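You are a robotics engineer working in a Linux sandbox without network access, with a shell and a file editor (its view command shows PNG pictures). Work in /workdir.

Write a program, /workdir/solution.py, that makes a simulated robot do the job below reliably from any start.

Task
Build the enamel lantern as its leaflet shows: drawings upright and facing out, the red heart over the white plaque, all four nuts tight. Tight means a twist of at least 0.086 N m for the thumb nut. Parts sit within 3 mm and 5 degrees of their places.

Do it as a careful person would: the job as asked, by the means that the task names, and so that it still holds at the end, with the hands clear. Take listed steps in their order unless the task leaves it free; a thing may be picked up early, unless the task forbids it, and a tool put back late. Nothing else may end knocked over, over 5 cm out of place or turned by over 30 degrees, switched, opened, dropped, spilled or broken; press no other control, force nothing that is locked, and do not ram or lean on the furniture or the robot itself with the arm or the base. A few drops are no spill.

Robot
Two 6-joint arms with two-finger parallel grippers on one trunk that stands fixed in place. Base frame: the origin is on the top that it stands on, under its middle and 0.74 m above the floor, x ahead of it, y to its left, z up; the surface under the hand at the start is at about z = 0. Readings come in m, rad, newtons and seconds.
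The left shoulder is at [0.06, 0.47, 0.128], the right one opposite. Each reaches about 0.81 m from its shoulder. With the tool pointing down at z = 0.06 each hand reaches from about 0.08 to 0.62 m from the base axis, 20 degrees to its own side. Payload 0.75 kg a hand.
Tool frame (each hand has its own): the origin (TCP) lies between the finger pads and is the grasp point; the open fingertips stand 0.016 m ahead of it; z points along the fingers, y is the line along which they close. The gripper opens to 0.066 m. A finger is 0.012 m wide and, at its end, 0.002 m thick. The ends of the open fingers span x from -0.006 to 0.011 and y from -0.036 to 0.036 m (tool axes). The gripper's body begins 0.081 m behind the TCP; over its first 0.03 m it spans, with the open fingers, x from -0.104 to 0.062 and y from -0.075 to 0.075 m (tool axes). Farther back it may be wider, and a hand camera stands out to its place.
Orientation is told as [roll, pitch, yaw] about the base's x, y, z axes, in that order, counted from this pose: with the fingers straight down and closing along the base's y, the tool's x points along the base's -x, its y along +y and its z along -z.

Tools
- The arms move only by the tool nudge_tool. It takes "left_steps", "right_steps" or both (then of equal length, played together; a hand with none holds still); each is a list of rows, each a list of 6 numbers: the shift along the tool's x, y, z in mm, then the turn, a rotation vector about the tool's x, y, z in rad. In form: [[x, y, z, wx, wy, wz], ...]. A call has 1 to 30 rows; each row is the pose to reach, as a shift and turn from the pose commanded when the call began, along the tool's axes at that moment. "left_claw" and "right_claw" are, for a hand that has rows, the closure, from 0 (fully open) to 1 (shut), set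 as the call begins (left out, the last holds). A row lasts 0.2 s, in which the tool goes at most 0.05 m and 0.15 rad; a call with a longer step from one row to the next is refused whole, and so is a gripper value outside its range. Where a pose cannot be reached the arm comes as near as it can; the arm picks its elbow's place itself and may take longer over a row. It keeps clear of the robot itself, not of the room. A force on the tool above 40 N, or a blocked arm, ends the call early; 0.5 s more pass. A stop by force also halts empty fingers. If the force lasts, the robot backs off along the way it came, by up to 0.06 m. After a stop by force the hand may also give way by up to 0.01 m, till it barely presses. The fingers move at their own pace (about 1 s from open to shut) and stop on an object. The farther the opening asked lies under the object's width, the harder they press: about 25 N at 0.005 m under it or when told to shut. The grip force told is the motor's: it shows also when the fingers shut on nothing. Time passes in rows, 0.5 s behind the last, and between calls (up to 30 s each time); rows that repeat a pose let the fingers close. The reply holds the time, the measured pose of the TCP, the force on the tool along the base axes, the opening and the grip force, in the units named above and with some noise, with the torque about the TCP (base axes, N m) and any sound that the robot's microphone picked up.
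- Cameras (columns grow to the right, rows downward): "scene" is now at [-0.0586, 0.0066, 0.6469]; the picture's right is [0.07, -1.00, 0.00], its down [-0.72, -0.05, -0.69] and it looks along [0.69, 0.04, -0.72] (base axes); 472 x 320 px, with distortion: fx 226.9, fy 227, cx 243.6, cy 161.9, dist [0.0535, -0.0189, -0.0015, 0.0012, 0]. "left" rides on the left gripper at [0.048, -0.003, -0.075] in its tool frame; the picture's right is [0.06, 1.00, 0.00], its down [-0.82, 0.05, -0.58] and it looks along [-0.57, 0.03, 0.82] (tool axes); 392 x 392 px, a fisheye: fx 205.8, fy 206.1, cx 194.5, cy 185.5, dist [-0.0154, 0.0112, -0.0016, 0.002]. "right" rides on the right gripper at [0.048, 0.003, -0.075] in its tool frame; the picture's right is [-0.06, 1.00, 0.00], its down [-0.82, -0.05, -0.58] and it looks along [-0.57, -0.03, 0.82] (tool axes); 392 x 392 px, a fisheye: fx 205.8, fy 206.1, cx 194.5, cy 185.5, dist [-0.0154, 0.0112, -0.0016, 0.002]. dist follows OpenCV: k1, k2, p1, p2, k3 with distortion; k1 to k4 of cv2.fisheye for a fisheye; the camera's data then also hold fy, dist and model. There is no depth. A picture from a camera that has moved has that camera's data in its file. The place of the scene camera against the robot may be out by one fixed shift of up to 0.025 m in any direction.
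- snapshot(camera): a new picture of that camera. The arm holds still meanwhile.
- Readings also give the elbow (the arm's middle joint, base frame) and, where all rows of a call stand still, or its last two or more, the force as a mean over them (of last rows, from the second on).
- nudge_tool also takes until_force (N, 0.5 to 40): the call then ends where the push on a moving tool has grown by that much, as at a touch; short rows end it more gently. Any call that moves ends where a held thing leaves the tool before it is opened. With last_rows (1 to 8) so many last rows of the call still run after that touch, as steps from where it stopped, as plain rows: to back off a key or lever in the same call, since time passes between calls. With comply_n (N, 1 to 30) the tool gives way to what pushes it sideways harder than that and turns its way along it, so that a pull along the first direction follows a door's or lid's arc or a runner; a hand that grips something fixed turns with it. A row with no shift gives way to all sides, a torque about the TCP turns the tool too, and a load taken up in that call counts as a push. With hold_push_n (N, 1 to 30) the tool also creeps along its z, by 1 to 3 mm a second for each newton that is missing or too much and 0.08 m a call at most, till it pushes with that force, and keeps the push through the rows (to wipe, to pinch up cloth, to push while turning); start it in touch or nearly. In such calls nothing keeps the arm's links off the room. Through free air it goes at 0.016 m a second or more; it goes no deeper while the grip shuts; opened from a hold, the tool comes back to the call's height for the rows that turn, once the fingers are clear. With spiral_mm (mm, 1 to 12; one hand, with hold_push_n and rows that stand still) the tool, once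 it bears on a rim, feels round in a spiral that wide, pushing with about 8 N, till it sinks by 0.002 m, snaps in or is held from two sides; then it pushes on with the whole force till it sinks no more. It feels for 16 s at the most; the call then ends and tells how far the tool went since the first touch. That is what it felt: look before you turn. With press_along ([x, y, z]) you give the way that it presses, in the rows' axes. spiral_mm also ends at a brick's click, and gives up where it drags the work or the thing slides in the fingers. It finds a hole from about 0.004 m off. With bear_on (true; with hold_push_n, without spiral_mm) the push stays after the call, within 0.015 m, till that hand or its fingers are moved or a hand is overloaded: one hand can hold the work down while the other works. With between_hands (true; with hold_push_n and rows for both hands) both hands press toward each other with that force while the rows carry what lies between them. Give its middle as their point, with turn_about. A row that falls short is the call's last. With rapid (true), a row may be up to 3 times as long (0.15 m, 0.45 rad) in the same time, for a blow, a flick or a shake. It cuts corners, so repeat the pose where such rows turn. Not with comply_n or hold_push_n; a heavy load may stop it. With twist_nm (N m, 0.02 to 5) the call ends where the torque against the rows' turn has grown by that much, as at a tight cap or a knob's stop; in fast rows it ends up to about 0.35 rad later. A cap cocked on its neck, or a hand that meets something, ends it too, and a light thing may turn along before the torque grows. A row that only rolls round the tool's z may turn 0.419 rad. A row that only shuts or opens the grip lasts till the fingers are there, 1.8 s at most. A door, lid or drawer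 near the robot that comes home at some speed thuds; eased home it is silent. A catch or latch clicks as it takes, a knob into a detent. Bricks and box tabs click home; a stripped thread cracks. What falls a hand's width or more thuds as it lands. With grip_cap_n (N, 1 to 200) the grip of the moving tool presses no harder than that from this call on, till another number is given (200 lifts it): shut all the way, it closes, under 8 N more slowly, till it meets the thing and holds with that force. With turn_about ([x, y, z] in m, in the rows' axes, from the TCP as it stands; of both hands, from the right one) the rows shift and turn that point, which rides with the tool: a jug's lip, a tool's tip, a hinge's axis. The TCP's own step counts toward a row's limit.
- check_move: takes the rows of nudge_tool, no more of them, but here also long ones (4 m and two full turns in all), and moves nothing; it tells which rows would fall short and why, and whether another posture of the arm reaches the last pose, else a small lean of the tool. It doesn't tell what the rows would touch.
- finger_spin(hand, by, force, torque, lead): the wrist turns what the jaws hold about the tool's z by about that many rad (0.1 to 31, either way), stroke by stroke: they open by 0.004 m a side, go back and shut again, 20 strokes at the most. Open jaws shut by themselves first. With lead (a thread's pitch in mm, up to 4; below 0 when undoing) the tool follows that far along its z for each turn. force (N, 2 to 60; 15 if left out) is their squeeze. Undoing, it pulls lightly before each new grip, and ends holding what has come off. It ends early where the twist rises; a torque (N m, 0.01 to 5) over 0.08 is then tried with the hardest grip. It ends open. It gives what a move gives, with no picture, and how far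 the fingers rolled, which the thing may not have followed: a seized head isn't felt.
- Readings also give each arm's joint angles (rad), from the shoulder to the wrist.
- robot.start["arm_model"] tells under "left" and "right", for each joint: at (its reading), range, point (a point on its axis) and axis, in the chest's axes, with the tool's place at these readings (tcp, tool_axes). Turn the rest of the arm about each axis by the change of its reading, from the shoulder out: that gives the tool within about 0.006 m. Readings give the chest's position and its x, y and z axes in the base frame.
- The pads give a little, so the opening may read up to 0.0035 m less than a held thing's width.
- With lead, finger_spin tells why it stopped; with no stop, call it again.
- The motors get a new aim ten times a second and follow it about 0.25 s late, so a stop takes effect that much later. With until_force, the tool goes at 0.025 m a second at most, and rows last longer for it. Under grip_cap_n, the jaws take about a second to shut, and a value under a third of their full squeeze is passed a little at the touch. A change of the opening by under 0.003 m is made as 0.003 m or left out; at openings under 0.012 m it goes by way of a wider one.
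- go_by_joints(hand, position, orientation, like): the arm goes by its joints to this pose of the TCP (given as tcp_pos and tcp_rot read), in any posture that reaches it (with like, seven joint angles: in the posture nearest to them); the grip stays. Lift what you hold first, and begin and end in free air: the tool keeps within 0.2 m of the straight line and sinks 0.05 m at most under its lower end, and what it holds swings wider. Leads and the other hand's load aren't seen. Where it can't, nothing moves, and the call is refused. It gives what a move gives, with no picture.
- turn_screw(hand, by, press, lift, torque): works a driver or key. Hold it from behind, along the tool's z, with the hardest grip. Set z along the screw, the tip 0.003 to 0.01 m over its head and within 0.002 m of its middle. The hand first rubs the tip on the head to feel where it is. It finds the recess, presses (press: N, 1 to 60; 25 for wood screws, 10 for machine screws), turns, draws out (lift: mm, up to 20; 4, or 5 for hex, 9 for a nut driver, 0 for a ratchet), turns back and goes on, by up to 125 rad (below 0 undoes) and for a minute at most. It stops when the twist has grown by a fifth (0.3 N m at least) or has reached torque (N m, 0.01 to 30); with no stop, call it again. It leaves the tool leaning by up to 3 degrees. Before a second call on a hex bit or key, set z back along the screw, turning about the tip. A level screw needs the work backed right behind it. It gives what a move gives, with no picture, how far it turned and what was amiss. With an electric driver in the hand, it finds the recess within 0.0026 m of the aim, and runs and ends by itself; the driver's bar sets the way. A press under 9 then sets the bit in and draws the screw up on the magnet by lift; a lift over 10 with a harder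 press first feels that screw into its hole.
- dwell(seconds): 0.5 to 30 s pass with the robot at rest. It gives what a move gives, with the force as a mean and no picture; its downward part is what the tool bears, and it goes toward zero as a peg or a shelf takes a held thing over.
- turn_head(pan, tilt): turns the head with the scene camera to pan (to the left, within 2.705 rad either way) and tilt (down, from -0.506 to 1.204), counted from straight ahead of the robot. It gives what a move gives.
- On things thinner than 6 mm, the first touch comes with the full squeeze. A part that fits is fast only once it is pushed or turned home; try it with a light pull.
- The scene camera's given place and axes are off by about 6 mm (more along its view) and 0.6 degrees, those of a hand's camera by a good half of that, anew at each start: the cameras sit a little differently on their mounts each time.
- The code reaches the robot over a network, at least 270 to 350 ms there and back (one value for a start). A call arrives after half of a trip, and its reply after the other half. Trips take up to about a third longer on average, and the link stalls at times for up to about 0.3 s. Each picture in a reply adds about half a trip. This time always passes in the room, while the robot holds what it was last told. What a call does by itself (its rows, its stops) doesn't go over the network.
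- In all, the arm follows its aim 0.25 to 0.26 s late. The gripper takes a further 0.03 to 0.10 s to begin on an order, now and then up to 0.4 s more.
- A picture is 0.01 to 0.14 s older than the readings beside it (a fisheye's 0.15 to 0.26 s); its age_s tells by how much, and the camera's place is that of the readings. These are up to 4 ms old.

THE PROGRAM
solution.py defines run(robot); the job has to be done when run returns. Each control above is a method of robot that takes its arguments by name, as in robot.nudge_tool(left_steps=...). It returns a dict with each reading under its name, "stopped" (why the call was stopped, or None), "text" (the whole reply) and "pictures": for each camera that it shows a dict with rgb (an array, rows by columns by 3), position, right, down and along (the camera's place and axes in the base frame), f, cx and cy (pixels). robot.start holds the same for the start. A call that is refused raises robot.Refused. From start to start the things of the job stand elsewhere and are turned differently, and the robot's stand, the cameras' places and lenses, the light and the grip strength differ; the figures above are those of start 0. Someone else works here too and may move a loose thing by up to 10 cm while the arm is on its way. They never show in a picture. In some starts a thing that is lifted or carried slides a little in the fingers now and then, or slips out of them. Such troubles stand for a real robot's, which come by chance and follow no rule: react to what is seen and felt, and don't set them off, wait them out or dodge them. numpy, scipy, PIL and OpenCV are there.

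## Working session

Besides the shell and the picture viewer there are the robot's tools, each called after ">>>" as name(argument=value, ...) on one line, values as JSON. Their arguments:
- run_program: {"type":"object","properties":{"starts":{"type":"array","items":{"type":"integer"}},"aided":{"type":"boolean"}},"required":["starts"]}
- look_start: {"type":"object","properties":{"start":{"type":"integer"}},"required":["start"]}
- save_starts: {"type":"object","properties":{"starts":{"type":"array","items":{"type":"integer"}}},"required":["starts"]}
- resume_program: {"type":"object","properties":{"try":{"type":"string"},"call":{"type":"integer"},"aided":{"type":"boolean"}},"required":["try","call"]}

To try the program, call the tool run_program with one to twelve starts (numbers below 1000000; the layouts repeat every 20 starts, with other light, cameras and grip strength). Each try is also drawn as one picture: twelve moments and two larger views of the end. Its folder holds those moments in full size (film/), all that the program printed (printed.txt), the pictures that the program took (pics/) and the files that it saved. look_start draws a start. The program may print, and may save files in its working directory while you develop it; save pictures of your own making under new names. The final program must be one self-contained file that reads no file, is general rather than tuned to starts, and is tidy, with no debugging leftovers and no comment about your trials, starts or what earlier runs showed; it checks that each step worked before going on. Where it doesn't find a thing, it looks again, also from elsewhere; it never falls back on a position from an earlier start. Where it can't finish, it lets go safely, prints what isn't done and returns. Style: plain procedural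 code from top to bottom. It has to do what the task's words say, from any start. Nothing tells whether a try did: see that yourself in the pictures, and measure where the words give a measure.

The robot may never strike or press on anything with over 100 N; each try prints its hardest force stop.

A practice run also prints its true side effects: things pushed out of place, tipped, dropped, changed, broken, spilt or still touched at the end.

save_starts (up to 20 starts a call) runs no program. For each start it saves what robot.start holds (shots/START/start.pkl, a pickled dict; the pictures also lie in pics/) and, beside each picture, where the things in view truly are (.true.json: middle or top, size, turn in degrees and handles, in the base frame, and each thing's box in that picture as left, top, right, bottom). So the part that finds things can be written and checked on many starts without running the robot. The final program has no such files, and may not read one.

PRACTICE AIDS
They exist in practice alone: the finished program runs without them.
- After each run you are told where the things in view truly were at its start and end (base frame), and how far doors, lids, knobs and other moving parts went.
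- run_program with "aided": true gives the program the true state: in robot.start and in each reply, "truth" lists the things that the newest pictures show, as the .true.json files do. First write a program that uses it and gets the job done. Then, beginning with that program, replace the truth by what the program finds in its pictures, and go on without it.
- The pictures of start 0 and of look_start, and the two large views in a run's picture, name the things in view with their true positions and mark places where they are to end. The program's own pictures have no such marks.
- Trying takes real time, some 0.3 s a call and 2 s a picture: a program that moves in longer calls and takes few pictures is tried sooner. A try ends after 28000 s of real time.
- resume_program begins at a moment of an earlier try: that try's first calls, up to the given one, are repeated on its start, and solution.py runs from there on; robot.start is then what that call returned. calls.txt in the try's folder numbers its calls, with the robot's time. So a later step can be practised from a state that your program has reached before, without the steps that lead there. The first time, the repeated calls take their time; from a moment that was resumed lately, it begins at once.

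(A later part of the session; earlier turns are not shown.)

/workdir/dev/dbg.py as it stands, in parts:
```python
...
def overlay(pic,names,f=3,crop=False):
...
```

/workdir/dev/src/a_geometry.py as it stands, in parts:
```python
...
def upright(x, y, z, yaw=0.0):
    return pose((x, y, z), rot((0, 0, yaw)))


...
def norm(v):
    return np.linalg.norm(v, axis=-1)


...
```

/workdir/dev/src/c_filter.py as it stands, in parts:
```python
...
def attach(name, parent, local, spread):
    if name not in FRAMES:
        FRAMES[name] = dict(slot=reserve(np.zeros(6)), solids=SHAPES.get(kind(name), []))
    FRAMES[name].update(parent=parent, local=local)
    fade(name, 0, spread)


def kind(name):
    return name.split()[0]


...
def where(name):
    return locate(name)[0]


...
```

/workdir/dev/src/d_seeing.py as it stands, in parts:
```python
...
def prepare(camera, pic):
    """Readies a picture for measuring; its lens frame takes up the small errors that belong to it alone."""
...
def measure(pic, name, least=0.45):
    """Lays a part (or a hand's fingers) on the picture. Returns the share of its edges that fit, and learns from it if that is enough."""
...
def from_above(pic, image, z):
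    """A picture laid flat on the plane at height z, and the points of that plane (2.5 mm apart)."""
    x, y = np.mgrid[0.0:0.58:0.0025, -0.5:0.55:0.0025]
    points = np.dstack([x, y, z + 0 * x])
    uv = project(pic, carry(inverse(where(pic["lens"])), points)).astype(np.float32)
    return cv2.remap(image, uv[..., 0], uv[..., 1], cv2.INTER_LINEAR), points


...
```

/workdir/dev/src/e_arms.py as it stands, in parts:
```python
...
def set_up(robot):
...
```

View /workdir/tmp/a.png

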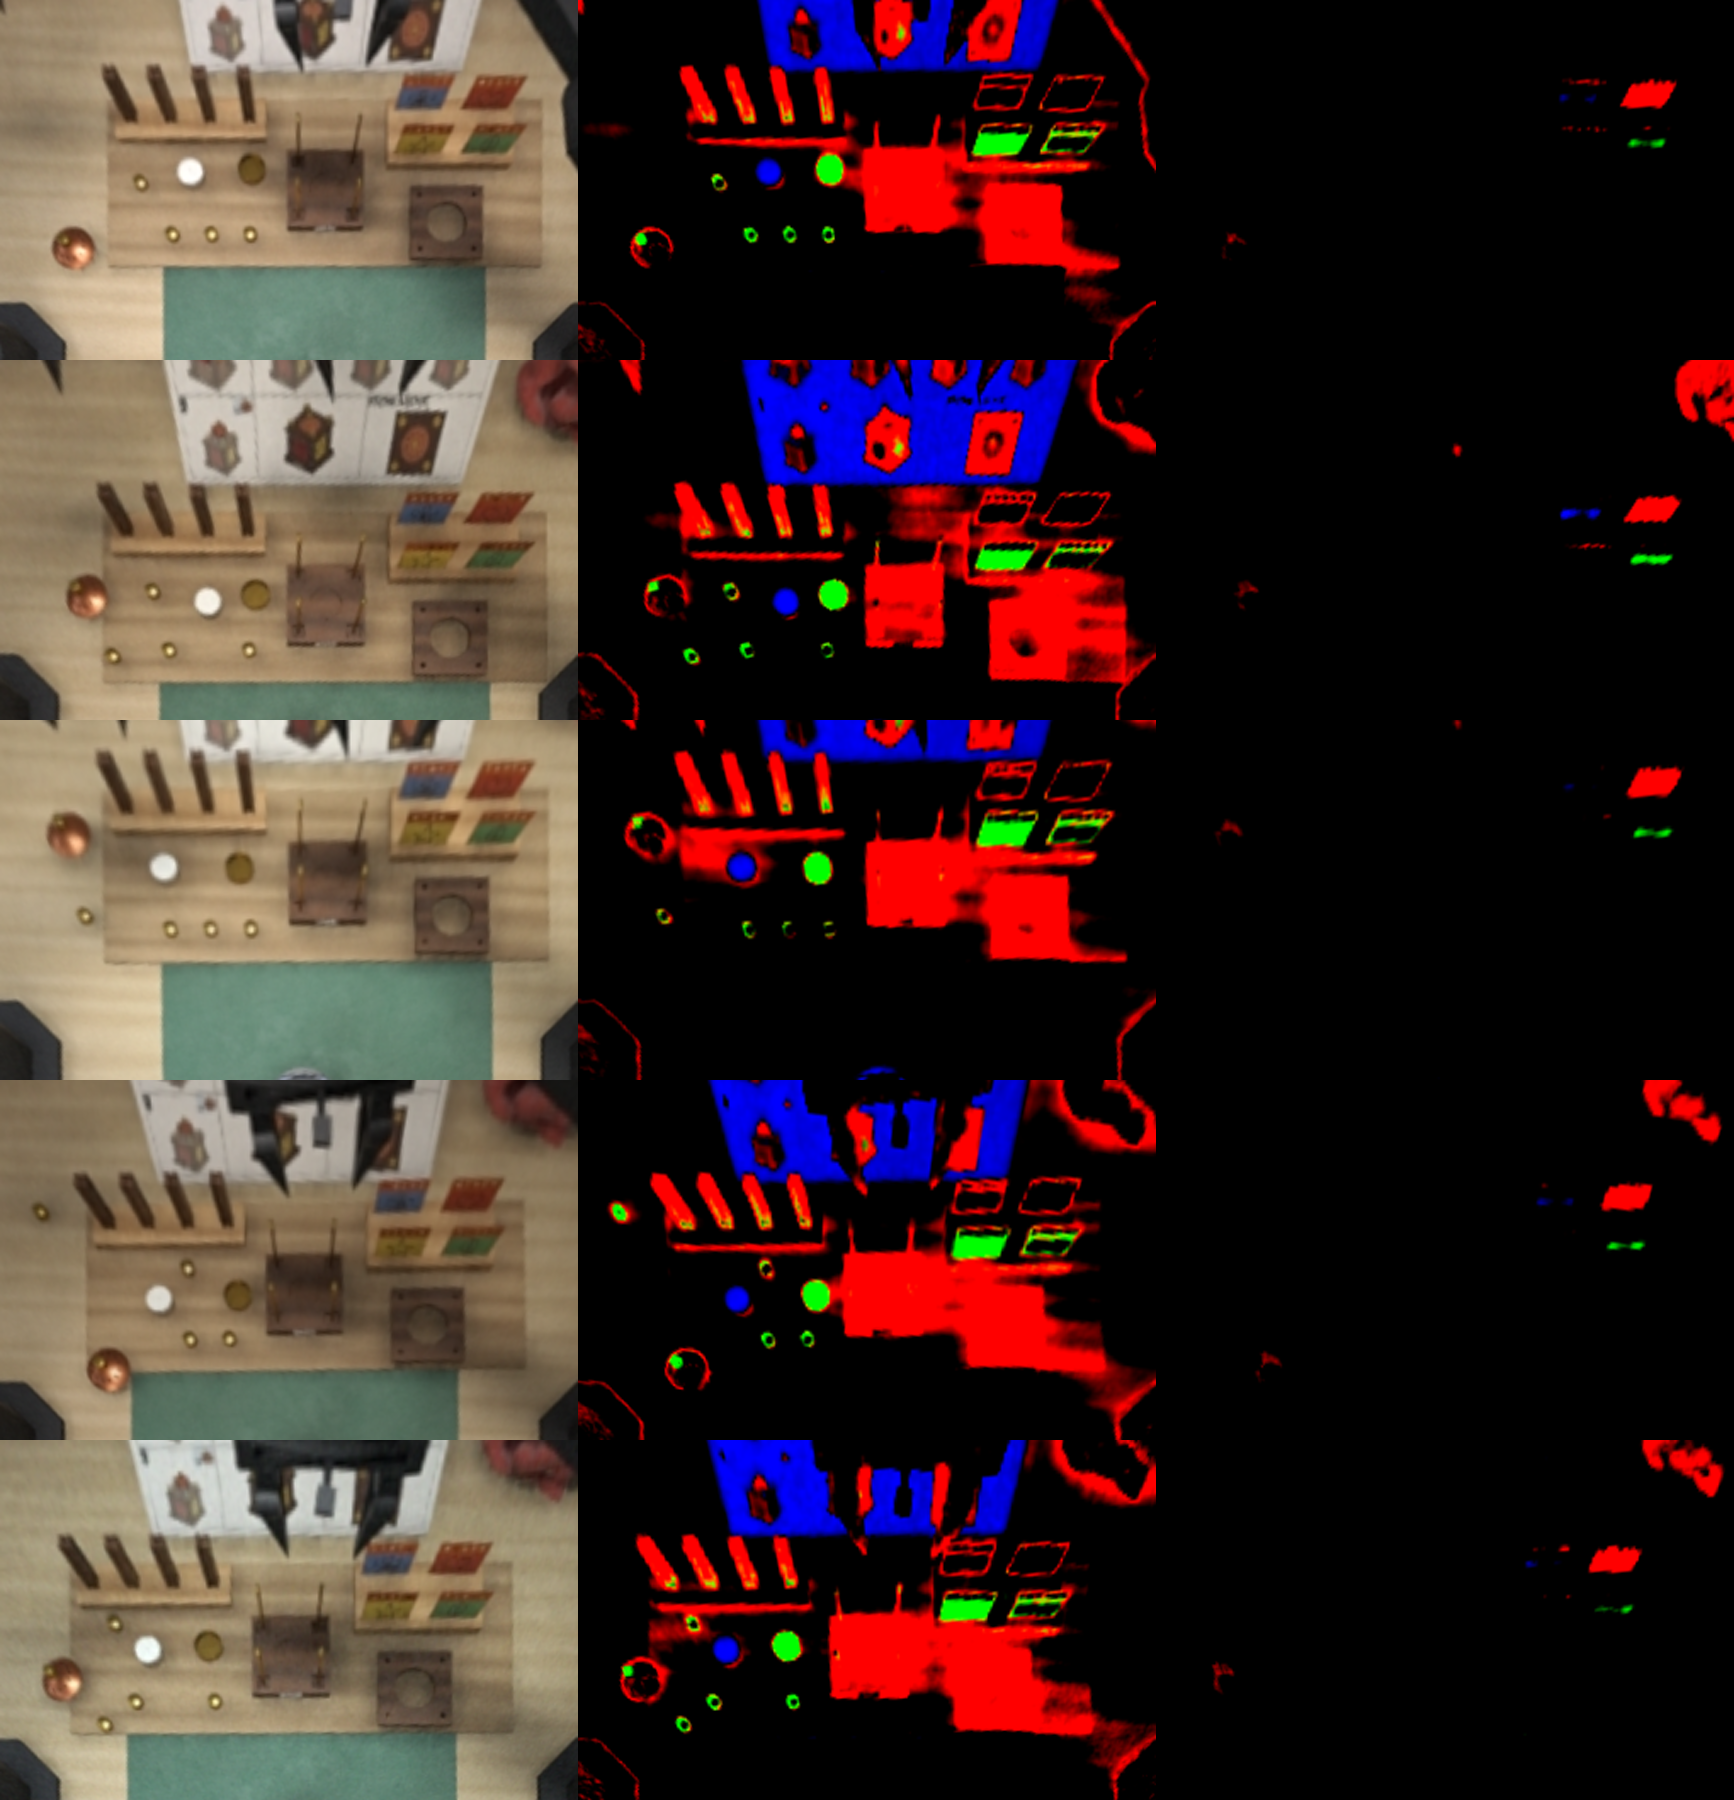

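```bash
cd /workdir; cat > dev/t_tone.py <<'E'
import sys; sys.path.insert(0,'/workdir/dev')
import pickle,json,time,types,collections; from lantern import *; from dbg import *; from mont import mont
np.set_printoptions(precision=2,suppress=True,linewidth=200)
NM={'base':'lantern base','frame':'top frame','post':'grooved post','cup':'candle cup','light':'tea light','nut':'thumb nut','dome':'copper dome','red':'red heart panel','blue':'blue flower panel','green':'green leaf panel','yellow':'yellow star panel'}
S=collections.defaultdict(list); SC=collections.defaultdict(list)
LK=dict(base=(18,55),frame=(8,55),post=(38,13),cup=(5,21),light=(12,19),nut=(9,11),dome=(12,31),red=(30,22),green=(30,22),blue=(30,22),yellow=(30,22))
for s in range(20):
    st=pickle.load(open(f'shots/{s}/start.pkl','rb')); set_up(types.SimpleNamespace(start=st)); pic=prepare('scene',st['pictures']['scene'])
    T=json.load(open(f'shots/{s}/pics/000_scene.true.json'))['things']; N=[]
    for k,nm in NM.items():
        for i,t in enumerate([t for t in T if t['name']==nm]):
            attach(f'{k} {i}',None,upright(*t['centre'][:2],t['foot_top_z'][0],np.radians(t['yaw']+90)),[.5,.5,.3,5,50*(k in ENAMELS),5]); N.append(f'{k} {i}')
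    for n in ['frame 0','base 0','light 0','cup 0']+N: measure(pic,n)
    c=np.log(pic['image']+12); t=np.dstack([c[...,1],c[...,0]-c[...,1],c[...,1]-c[...,2]])
    for n in N:
        h,r=LK[kind(n)]; p=where(n)[:3,3]; flat,P=from_above(pic,t,p[2]+h*MM); d=norm(P[...,:2]-p[:2])*1000
        S[kind(n)].append(flat[d<r].mean(0)-flat[(d>1.15*r+3)&(d<1.5*r+6)].mean(0)); SC[kind(n)].append(measure(pic,n,2))
    if s==6: cv2.imwrite('tmp/a.png',overlay(pic,N,7,True)[...,::-1])
for k in S: A=np.array(S[k]); print(k,A.mean(0),A.std(0),A.min(0),A.max(0),'score %.2f %.2f'%(min(SC[k]),np.mean(SC[k])))
E
python3 dev/t_tone.py
```

```text
base [-0.35  0.07 -0.05] [0.09 0.01 0.02] [-0.49  0.05 -0.08] [-0.2   0.08 -0.03] score 0.52 0.57
frame [-0.27  0.1  -0.03] [0.05 0.   0.01] [-0.34  0.09 -0.05] [-0.17  0.11 -0.03] score 0.53 0.64
post [-0.5   0.07  0.06] [0.05 0.01 0.01] [-0.64  0.05  0.02] [-0.39  0.09  0.09] score 0.41 0.52
cup [-0.34  0.08  0.4 ] [0.1  0.01 0.02] [-0.48  0.06  0.37] [-0.16  0.11  0.46] score 0.53 0.61
light [ 0.57 -0.14 -0.19] [0.04 0.01 0.01] [ 0.51 -0.16 -0.21] [ 0.67 -0.12 -0.17] score 0.54 0.65
nut [-0.11  0.01  0.2 ] [0.04 0.01 0.04] [-0.21 -0.01  0.1 ] [0.03 0.03 0.28] score 0.64 0.72
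dome [-0.43  0.25  0.16] [0.05 0.01 0.01] [-0.51  0.23  0.14] [-0.32  0.29  0.18] score 0.40 0.52
red [-0.47  0.26  0.02] [0.03 0.02 0.03] [-0.53  0.23 -0.03] [-0.4   0.3   0.08] score 0.27 0.46
blue [-0.26 -0.16 -0.24] [0.04 0.04 0.03] [-0.33 -0.24 -0.28] [-0.19 -0.04 -0.16] score 0.48 0.54
green [-0.14 -0.18  0.04] [0.03 0.04 0.02] [-0.19 -0.27  0.  ] [-0.05 -0.07  0.06] score 0.50 0.53
yellow [-0.04 -0.02  0.21] [0.05 0.03 0.02] [-0.16 -0.07  0.17] [0.03 0.04 0.23] score 0.51 0.56
```

View /workdir/tmp/a.png

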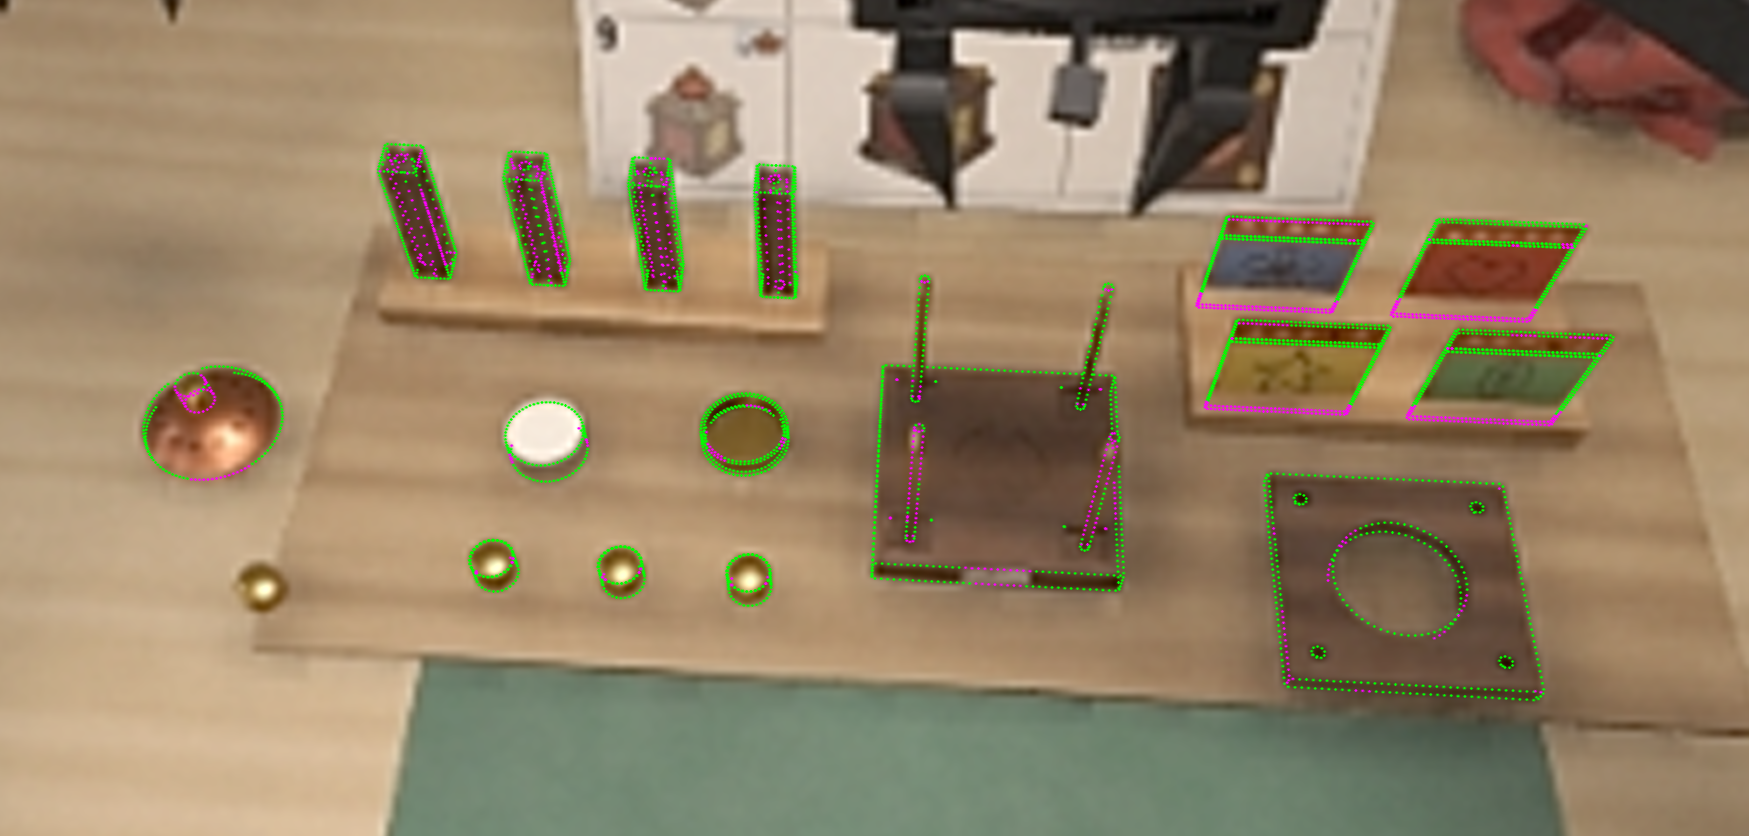

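```bash
cd /workdir; ls; ls dev dev/src; wc -l dev/src/*; cat dev/build.sh; cat dev/src/a_geometry.py dev/src/b_kit.py
```

```text
dev
pics
runs
shots
solution.py
start0
tmp
dev:
__pycache__
arm1.py
build.sh
col1.py
core.py
dbg.py
fing1.py
fing2.py
fing3.py
fric1.py
fric2.py
fric3.py
geo1.py
geo2.py
geo3.py
geo4.py
kin.py
lantern.py
lib0.py
mont.py
src
t_find.py
t_tone.py
vis0.py

dev/src:
a_geometry.py
b_kit.py
c_filter.py
d_seeing.py
e_arms.py
  214 dev/src/a_geometry.py
   51 dev/src/b_kit.py
   80 dev/src/c_filter.py
  198 dev/src/d_seeing.py
   39 dev/src/e_arms.py
  582 total
#!/bin/bash
cd /workdir/dev; first=1; : > lantern.py
for f in src/*.py; do [ $first = 1 ] || printf '\n\n' >> lantern.py; first=0; cat $f >> lantern.py; done
"""Builds the enamel lantern as its leaflet shows.

Poses are 4 x 4 matrices in the base frame, in metres; shapes and spreads are written in mm and mrad.
One Kalman filter holds the errors of both arms, of the cameras' mounts and of every part's pose. It is fed by
laying the parts' known outlines on the edges in the pictures.
"""
import cv2
import numpy as np
from scipy.linalg import block_diag
from scipy.spatial.transform import Rotation

MM = 0.001
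HANDS = ("left", "right")
RANDOM = np.random.default_rng(0)
STATE = {}
FRAMES = {}
ARMS = {}


# ---------------------------------------------------------------- poses and cameras

def rot(w):
    return cv2.Rodrigues(np.asarray(w, float))[0]


def pose(p=(0, 0, 0), R=None):
    M = np.eye(4)
    M[:3, 3] = p
    if R is not None:
        M[:3, :3] = R
    return M


def upright(x, y, z, yaw=0.0):
    return pose((x, y, z), rot((0, 0, yaw)))


def heading(M):
    return np.arctan2(M[1, 0], M[0, 0])


def inverse(M):
    return pose(-M[:3, :3].T @ M[:3, 3], M[:3, :3].T)


def carry(M, points):
    return np.asarray(points) @ M[:3, :3].T + M[:3, 3]


def shifted(M, twist):
    return pose(M[:3, 3] + twist[:3], rot(twist[3:]) @ M[:3, :3])


def raised(M, height):
    return pose((0, 0, height)) @ M


def difference(A, B):
    return np.r_[A[:3, 3] - B[:3, 3], Rotation.from_matrix(A[:3, :3] @ B[:3, :3].T).as_rotvec()]


def at_point(twists, p):
    """Twists about the origin (one a column), told as twists about the point p."""
    return np.vstack([twists[:3] + np.cross(twists[3:].T, p).T, twists[3:]])


def norm(v):
    return np.linalg.norm(v, axis=-1)


def unit(v):
    return v / (norm(v)[..., None] + 1e-12)


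def from_axes(position, axes):
    u, _, v = np.linalg.svd(np.array(axes).T)
    return pose(position, u @ v)


def project(pic, P):
    x, y, z = P[..., 0], P[..., 1], P[..., 2]
    k = pic["dist"]
    if pic["model"] == "fisheye":
        r = np.hypot(x, y) + 1e-12
        t = np.arctan2(r, z)
        q = np.minimum(t, 1.5) ** 2
        s = t * (1 + q * (k[0] + q * (k[1] + q * (k[2] + q * k[3])))) / r
        a, b = x * s, y * s
    else:
        x, y = x / np.maximum(z, 1e-3), y / np.maximum(z, 1e-3)
        q = np.minimum(x * x + y * y, 2.5)
        s = 1 + q * (k[0] + q * (k[1] + q * k[4]))
        a = x * s + 2 * k[2] * x * y + k[3] * (q + 2 * x * x)
        b = y * s + k[2] * (q + 2 * y * y) + 2 * k[3] * x * y
    return np.stack([pic["f"] * a + pic["cx"], pic["fy"] * b + pic["cy"]], -1)


def rays(pic, uv):
    a = (np.asarray(uv, float).reshape(-1, 2) - [pic["cx"], pic["cy"]]) / [pic["f"], pic["fy"]]
    k = pic["dist"]
    if pic["model"] != "fisheye":
        a = cv2.undistortPoints(a[:, None], np.eye(3), np.array(k))[:, 0]
        return unit(np.c_[a, np.ones(len(a))])
    t = d = norm(a)
    for _ in range(4):
        q = t * t
        t = d / (1 + q * (k[0] + q * (k[1] + q * (k[2] + q * k[3]))))
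    return np.c_[unit(a) * np.sin(t)[:, None], np.cos(t)]


# ---------------------------------------------------------------- solids

def line(a, b, step):
    """Points along a line, each with the line's direction."""
    a, b = np.array(a, float), np.array(b, float)
    n = max(1, int(norm(b - a) / step + 0.37))
    return np.c_[a + np.outer((np.arange(n) + 0.5) / n, b - a), np.tile(unit(b - a), (n, 1))]


def ring(x, y, z, r, step):
    a = np.linspace(0, 2 * np.pi, max(8, int(2 * np.pi * r / step)), endpoint=False)
    return np.c_[x + r * np.cos(a), y + r * np.sin(a), z + 0 * a, -np.sin(a), np.cos(a), 0 * a]


def block(x, y, half_x, half_y, z0, z1, colour, cuts=(), step=3.0):
    lo, hi = np.array([x - half_x, y - half_y, z0]) * MM, np.array([x + half_x, y + half_y, z1]) * MM
    corners = [np.where([i & 1, i & 2, i & 4], hi, lo) for i in range(8)]
    edges = [line(corners[i], corners[i | b], step * MM) for i in range(8) for b in (1, 2, 4) if not i & b]
    return dict(middle=(lo + hi) / 2, half=(hi - lo) / 2, round=None, colour=colour, cuts=cuts, edges=np.vstack(edges))


def drum(x, y, r, z0, z1, colour, cuts=(), step=2.0, cap=False):
    """An upright cylinder, or with cap the upper half of an ellipsoid."""
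    rings = [ring(x * MM, y * MM, z * MM, r * MM, step * MM) for z in ([z0] if cap else [z0, z1])]
    weights = np.array([1, 1, (r / (z1 - z0)) ** 2 if cap else 0])
    return dict(block(x, y, r, r, z0, z1, colour, cuts), round=(np.array([x, y, z0]) * MM, r * MM, weights),
                step=step * MM, edges=np.vstack(rings))


def span(solid, o, D, grow=0.0):
    """Where rays from o enter and leave a solid, and its normals there."""
    D = np.where(np.abs(D) < 1e-9, 1e-9, D)
    centre, half = (solid["middle"] - o) / D, (solid["half"] + grow) / np.abs(D)
    t0, t1 = (centre - half).max(1), (centre + half).min(1)
    n0, n1 = -np.sign(D) * (centre - half == t0[:, None]), np.sign(D) * (centre + half == t1[:, None])
    if solid["round"]:
        centre, r, w = solid["round"]
        q = o - centre
        a, b = (D * D) @ w + 1e-12, D @ (q * w)
        disc = b * b - a * (q * q @ w - r * r)
        root = np.sqrt(np.maximum(disc, 0))
        s0, s1 = np.where(disc > 0, (-b - root) / a, 9.0), np.where(disc > 0, (-b + root) / a, -9.0)
        n0 = np.where((s0 > t0)[:, None], unit((q + s0[:, None] * D) * w), n0)
        n1 = np.where((s1 < t1)[:, None], unit((q + s1[:, None] * D) * w), n1)
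        t0, t1 = np.maximum(t0, s0), np.minimum(t1, s1)
    return t0, t1, n0, n1


def distance(solid, points):
    """About how far the points lie outside a solid."""
    d = np.abs(points - solid["middle"]) - solid["half"]
    if solid["round"]:
        centre, r, w = solid["round"]
        d[:, 0], d[:, 1] = -1, (np.sqrt((points - centre) ** 2 @ w) - r) / np.sqrt(w.max())
    return norm(np.maximum(d, 0)) + np.minimum(d.max(1), 0)


def cast(poses, eye, D):
    """Depth, name of the part and expected colour along rays from the eye."""
    depth = np.where(D[:, 2] < -0.01, -eye[2] / np.minimum(D[:, 2], -0.01), 5.0)
    owner = np.full(len(D), "table", object)
    colour = np.tile(TABLE, (len(D), 1))
    for name, M in poses.items():
        o, local = carry(inverse(M), eye), D @ M[:3, :3]
        for solid in FRAMES[name]["solids"]:
            middle = solid["middle"] - o
            i = np.flatnonzero(middle @ middle - (local @ middle) ** 2 < solid["half"] @ solid["half"])
            if not len(i):
                continue
            t, end, normal, _ = span(solid, o, local[i])
            keep = (t < end) & (t > 0) & (t < depth[i])
            i, t, end, normal = i[keep], t[keep], end[keep], normal[keep]
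            paint = np.tile(solid["colour"], (len(i), 1))
            for cut in solid["cuts"] if len(i) else ():
                a, b, _, wall = span(cut, o, local[i], 2e-5)
                inside = (a <= t) & (t < b)
                t = np.where(inside, b, t)
                normal[inside], paint[inside] = -wall[inside], cut["colour"]
            keep = (t < end) & (t < depth[i])
            i, up = i[keep], np.clip(normal[keep] @ M[2, :3], 0, 1)
            depth[i], owner[i], colour[i] = t[keep], name, paint[keep] * (0.6 + 0.4 * up[:, None])
    return depth, owner, colour


def outline(solids, o):
    """Points and directions of the edges of solids as seen from o."""
    edges = []
    for solid in solids:
        edges += [solid["edges"]] + [cut["edges"] for cut in solid["cuts"]]
        if not solid["round"]:
            continue
        centre, r, w = solid["round"]
        v = (o - centre) * np.sqrt(w)
        d = max(norm(v), 1.01 * r)
        if w[2]:
            limb = ring(0, 0, r * r / d, r * np.sqrt(1 - (r / d) ** 2), solid["step"])
            R = rot(unit(np.cross([0, 0, 1], v)) * np.arccos(v[2] / d))
            limb = np.c_[limb[:, :3] @ R.T / np.sqrt(w) + centre, unit(limb[:, 3:] @ R.T / np.sqrt(w))]
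            edges.append(limb[limb[:, 2] > centre[2]])
        else:
            for a in np.arctan2(v[1], v[0]) + np.array([1, -1]) * np.arccos(r / d):
                foot = centre + r * np.array([np.cos(a), np.sin(a), 0])
                edges.append(line(foot, foot + solid["half"] * [0, 0, 2], solid["step"]))
    return np.vstack(edges)
# ---------------------------------------------------------------- the kit and the hand

TABLE = np.array([185.0, 155, 115])
WALNUT = np.array([105.0, 72, 58])
SHADE = np.array([45.0, 28, 20])
BRASS = np.array([165.0, 120, 15])
COPPER = np.array([175.0, 75, 35])
WAX = np.array([240.0, 238, 235])
ENAMELS = dict(red=[190.0, 50, 35], yellow=[215.0, 175, 40], blue=[95.0, 130, 200], green=[85.0, 170, 85])

PITCH = 41
CORNERS = [(PITCH, -PITCH), (-PITCH, -PITCH), (PITCH, PITCH), (-PITCH, PITCH)]
PLATE_TOP, POCKET_FLOOR, RECESS_FLOOR, ROD_TOP = 18, 14, 16, 102.5
POST_TOP = POCKET_FLOOR + 75
FRAME_TOP = POST_TOP + 8

SHAPES = dict(
    base=[block(0, 0, 58, 58, 4, PLATE_TOP, WALNUT,
                [block(x, y, 9.7, 9.7, POCKET_FLOOR, PLATE_TOP, 0.9 * WALNUT) for x, y in CORNERS]
                + [drum(0, 0, 22.7, RECESS_FLOOR, PLATE_TOP, 0.9 * WALNUT, step=3)])]
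    + [drum(x, y, 2, POCKET_FLOOR, ROD_TOP, BRASS, step=4) for x, y in CORNERS],
    cup=[drum(0, 0, 21.5, 0, 10, BRASS, [drum(0, 0, 20, 1, 10, BRASS)])],
    light=[drum(0, 0, 19, 0, 14, WAX)],
    post=[block(0, 0, 9, 9, 0, 75, WALNUT, [drum(0, 0, 2.65, 0, 75, 0.5 * SHADE)]
                + [block(7.4 * x, 7.4 * y, 1.5 + 0.1 * abs(x), 1.5 + 0.1 * abs(y), 0, 75, SHADE, step=6)
                   for x, y in ((1, 0), (-1, 0), (0, 1), (0, -1))], step=2)],
    frame=[block(0, 0, 55, 55, 0, 8, WALNUT, [drum(0, 0, 30, 0, 8, 0.8 * WALNUT, step=3)]
                 + [drum(x, y, 2.9, 0, 8, SHADE) for x, y in CORNERS])],
    nut=[drum(0, 0, 10, 0, 13.5, BRASS), drum(0, 0, 10, 13.5, 16.5, BRASS, cap=True)],
    dome=[drum(0, 0, 33, 3, 24, COPPER, cap=True), drum(0, 0, 7, 23, 36, BRASS)],
    **{name: [block(0, 0, 1, 35, 0, 55, np.array(colour), step=2), block(0, 0, 1, 35, 55, 69, COPPER, step=2)]
       for name, colour in ENAMELS.items()})

# Ranges of brightness, redness and yellowness against bare wood.
TONES = dict(walnut=[(-9, -0.3), (-0.03, 0.3), (-0.22, 0.25)], brass=[(-9, 9), (-0.12, 0.25), (0.2, 9)],
             copper=[(-9, 9), (0.2, 0.9), (-0.1, 0.55)], white=[(-0.1, 9), (-0.27, 0), (-0.4, -0.14)],
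             red=[(-9, 0), (0.4, 9), (-0.2, 0.6)], yellow=[(-9, 9), (-0.2, 0.15), (0.25, 9)],
             blue=[(-9, 0.1), (-9, -0.2), (-9, -0.33)], green=[(-9, 0.1), (-9, -0.25), (0.03, 9)])

# For finding a part: its tone, the height and radius of its patch of that tone, and its usual height over the table.
LOOKS = dict(base=("walnut", 18, 58, 6), frame=("walnut", 8, 55, 15), post=("walnut", 38, 14, 20),
             cup=("brass", 5, 22, 6), light=("white", 12, 19, 6), nut=("brass", 9, 11, 4), dome=("copper", 12, 32, 3),
             **{name: (name, 33, 24, 10) for name in ENAMELS})

# Edges of one finger that show against the room, and points that enclose it (tool axes, y from the pad outward).
FINGER_EDGES = [((0.7, 0, 15.9), (7.1, 0, 15.65)), ((-22.2, 5.75, -42.3), (-2.6, 0.35, 12.5)),
                ((9.2, 3.4, 11.9), (17.9, 22.7, -31.8))]
FINGER_PIECES = [[(-1.4, 0, 16), (9.3, 0, 16), (9, 2, 16), (-1.4, 2, 16), (-28, 7, -53), (-22, 8, -78), (20, 5.5, -40),
                  (21, 27, -42), (-28, 28, -53)],
                 [(20, 5.5, -39), (27.5, 5.5, -44), (27.5, 6.5, -53), (21, 8, -78), (20, 29, -39), (28, 29, -44),
                  (28, 29, -53), (21, 34, -78), (-22, 8, -78)]]
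```

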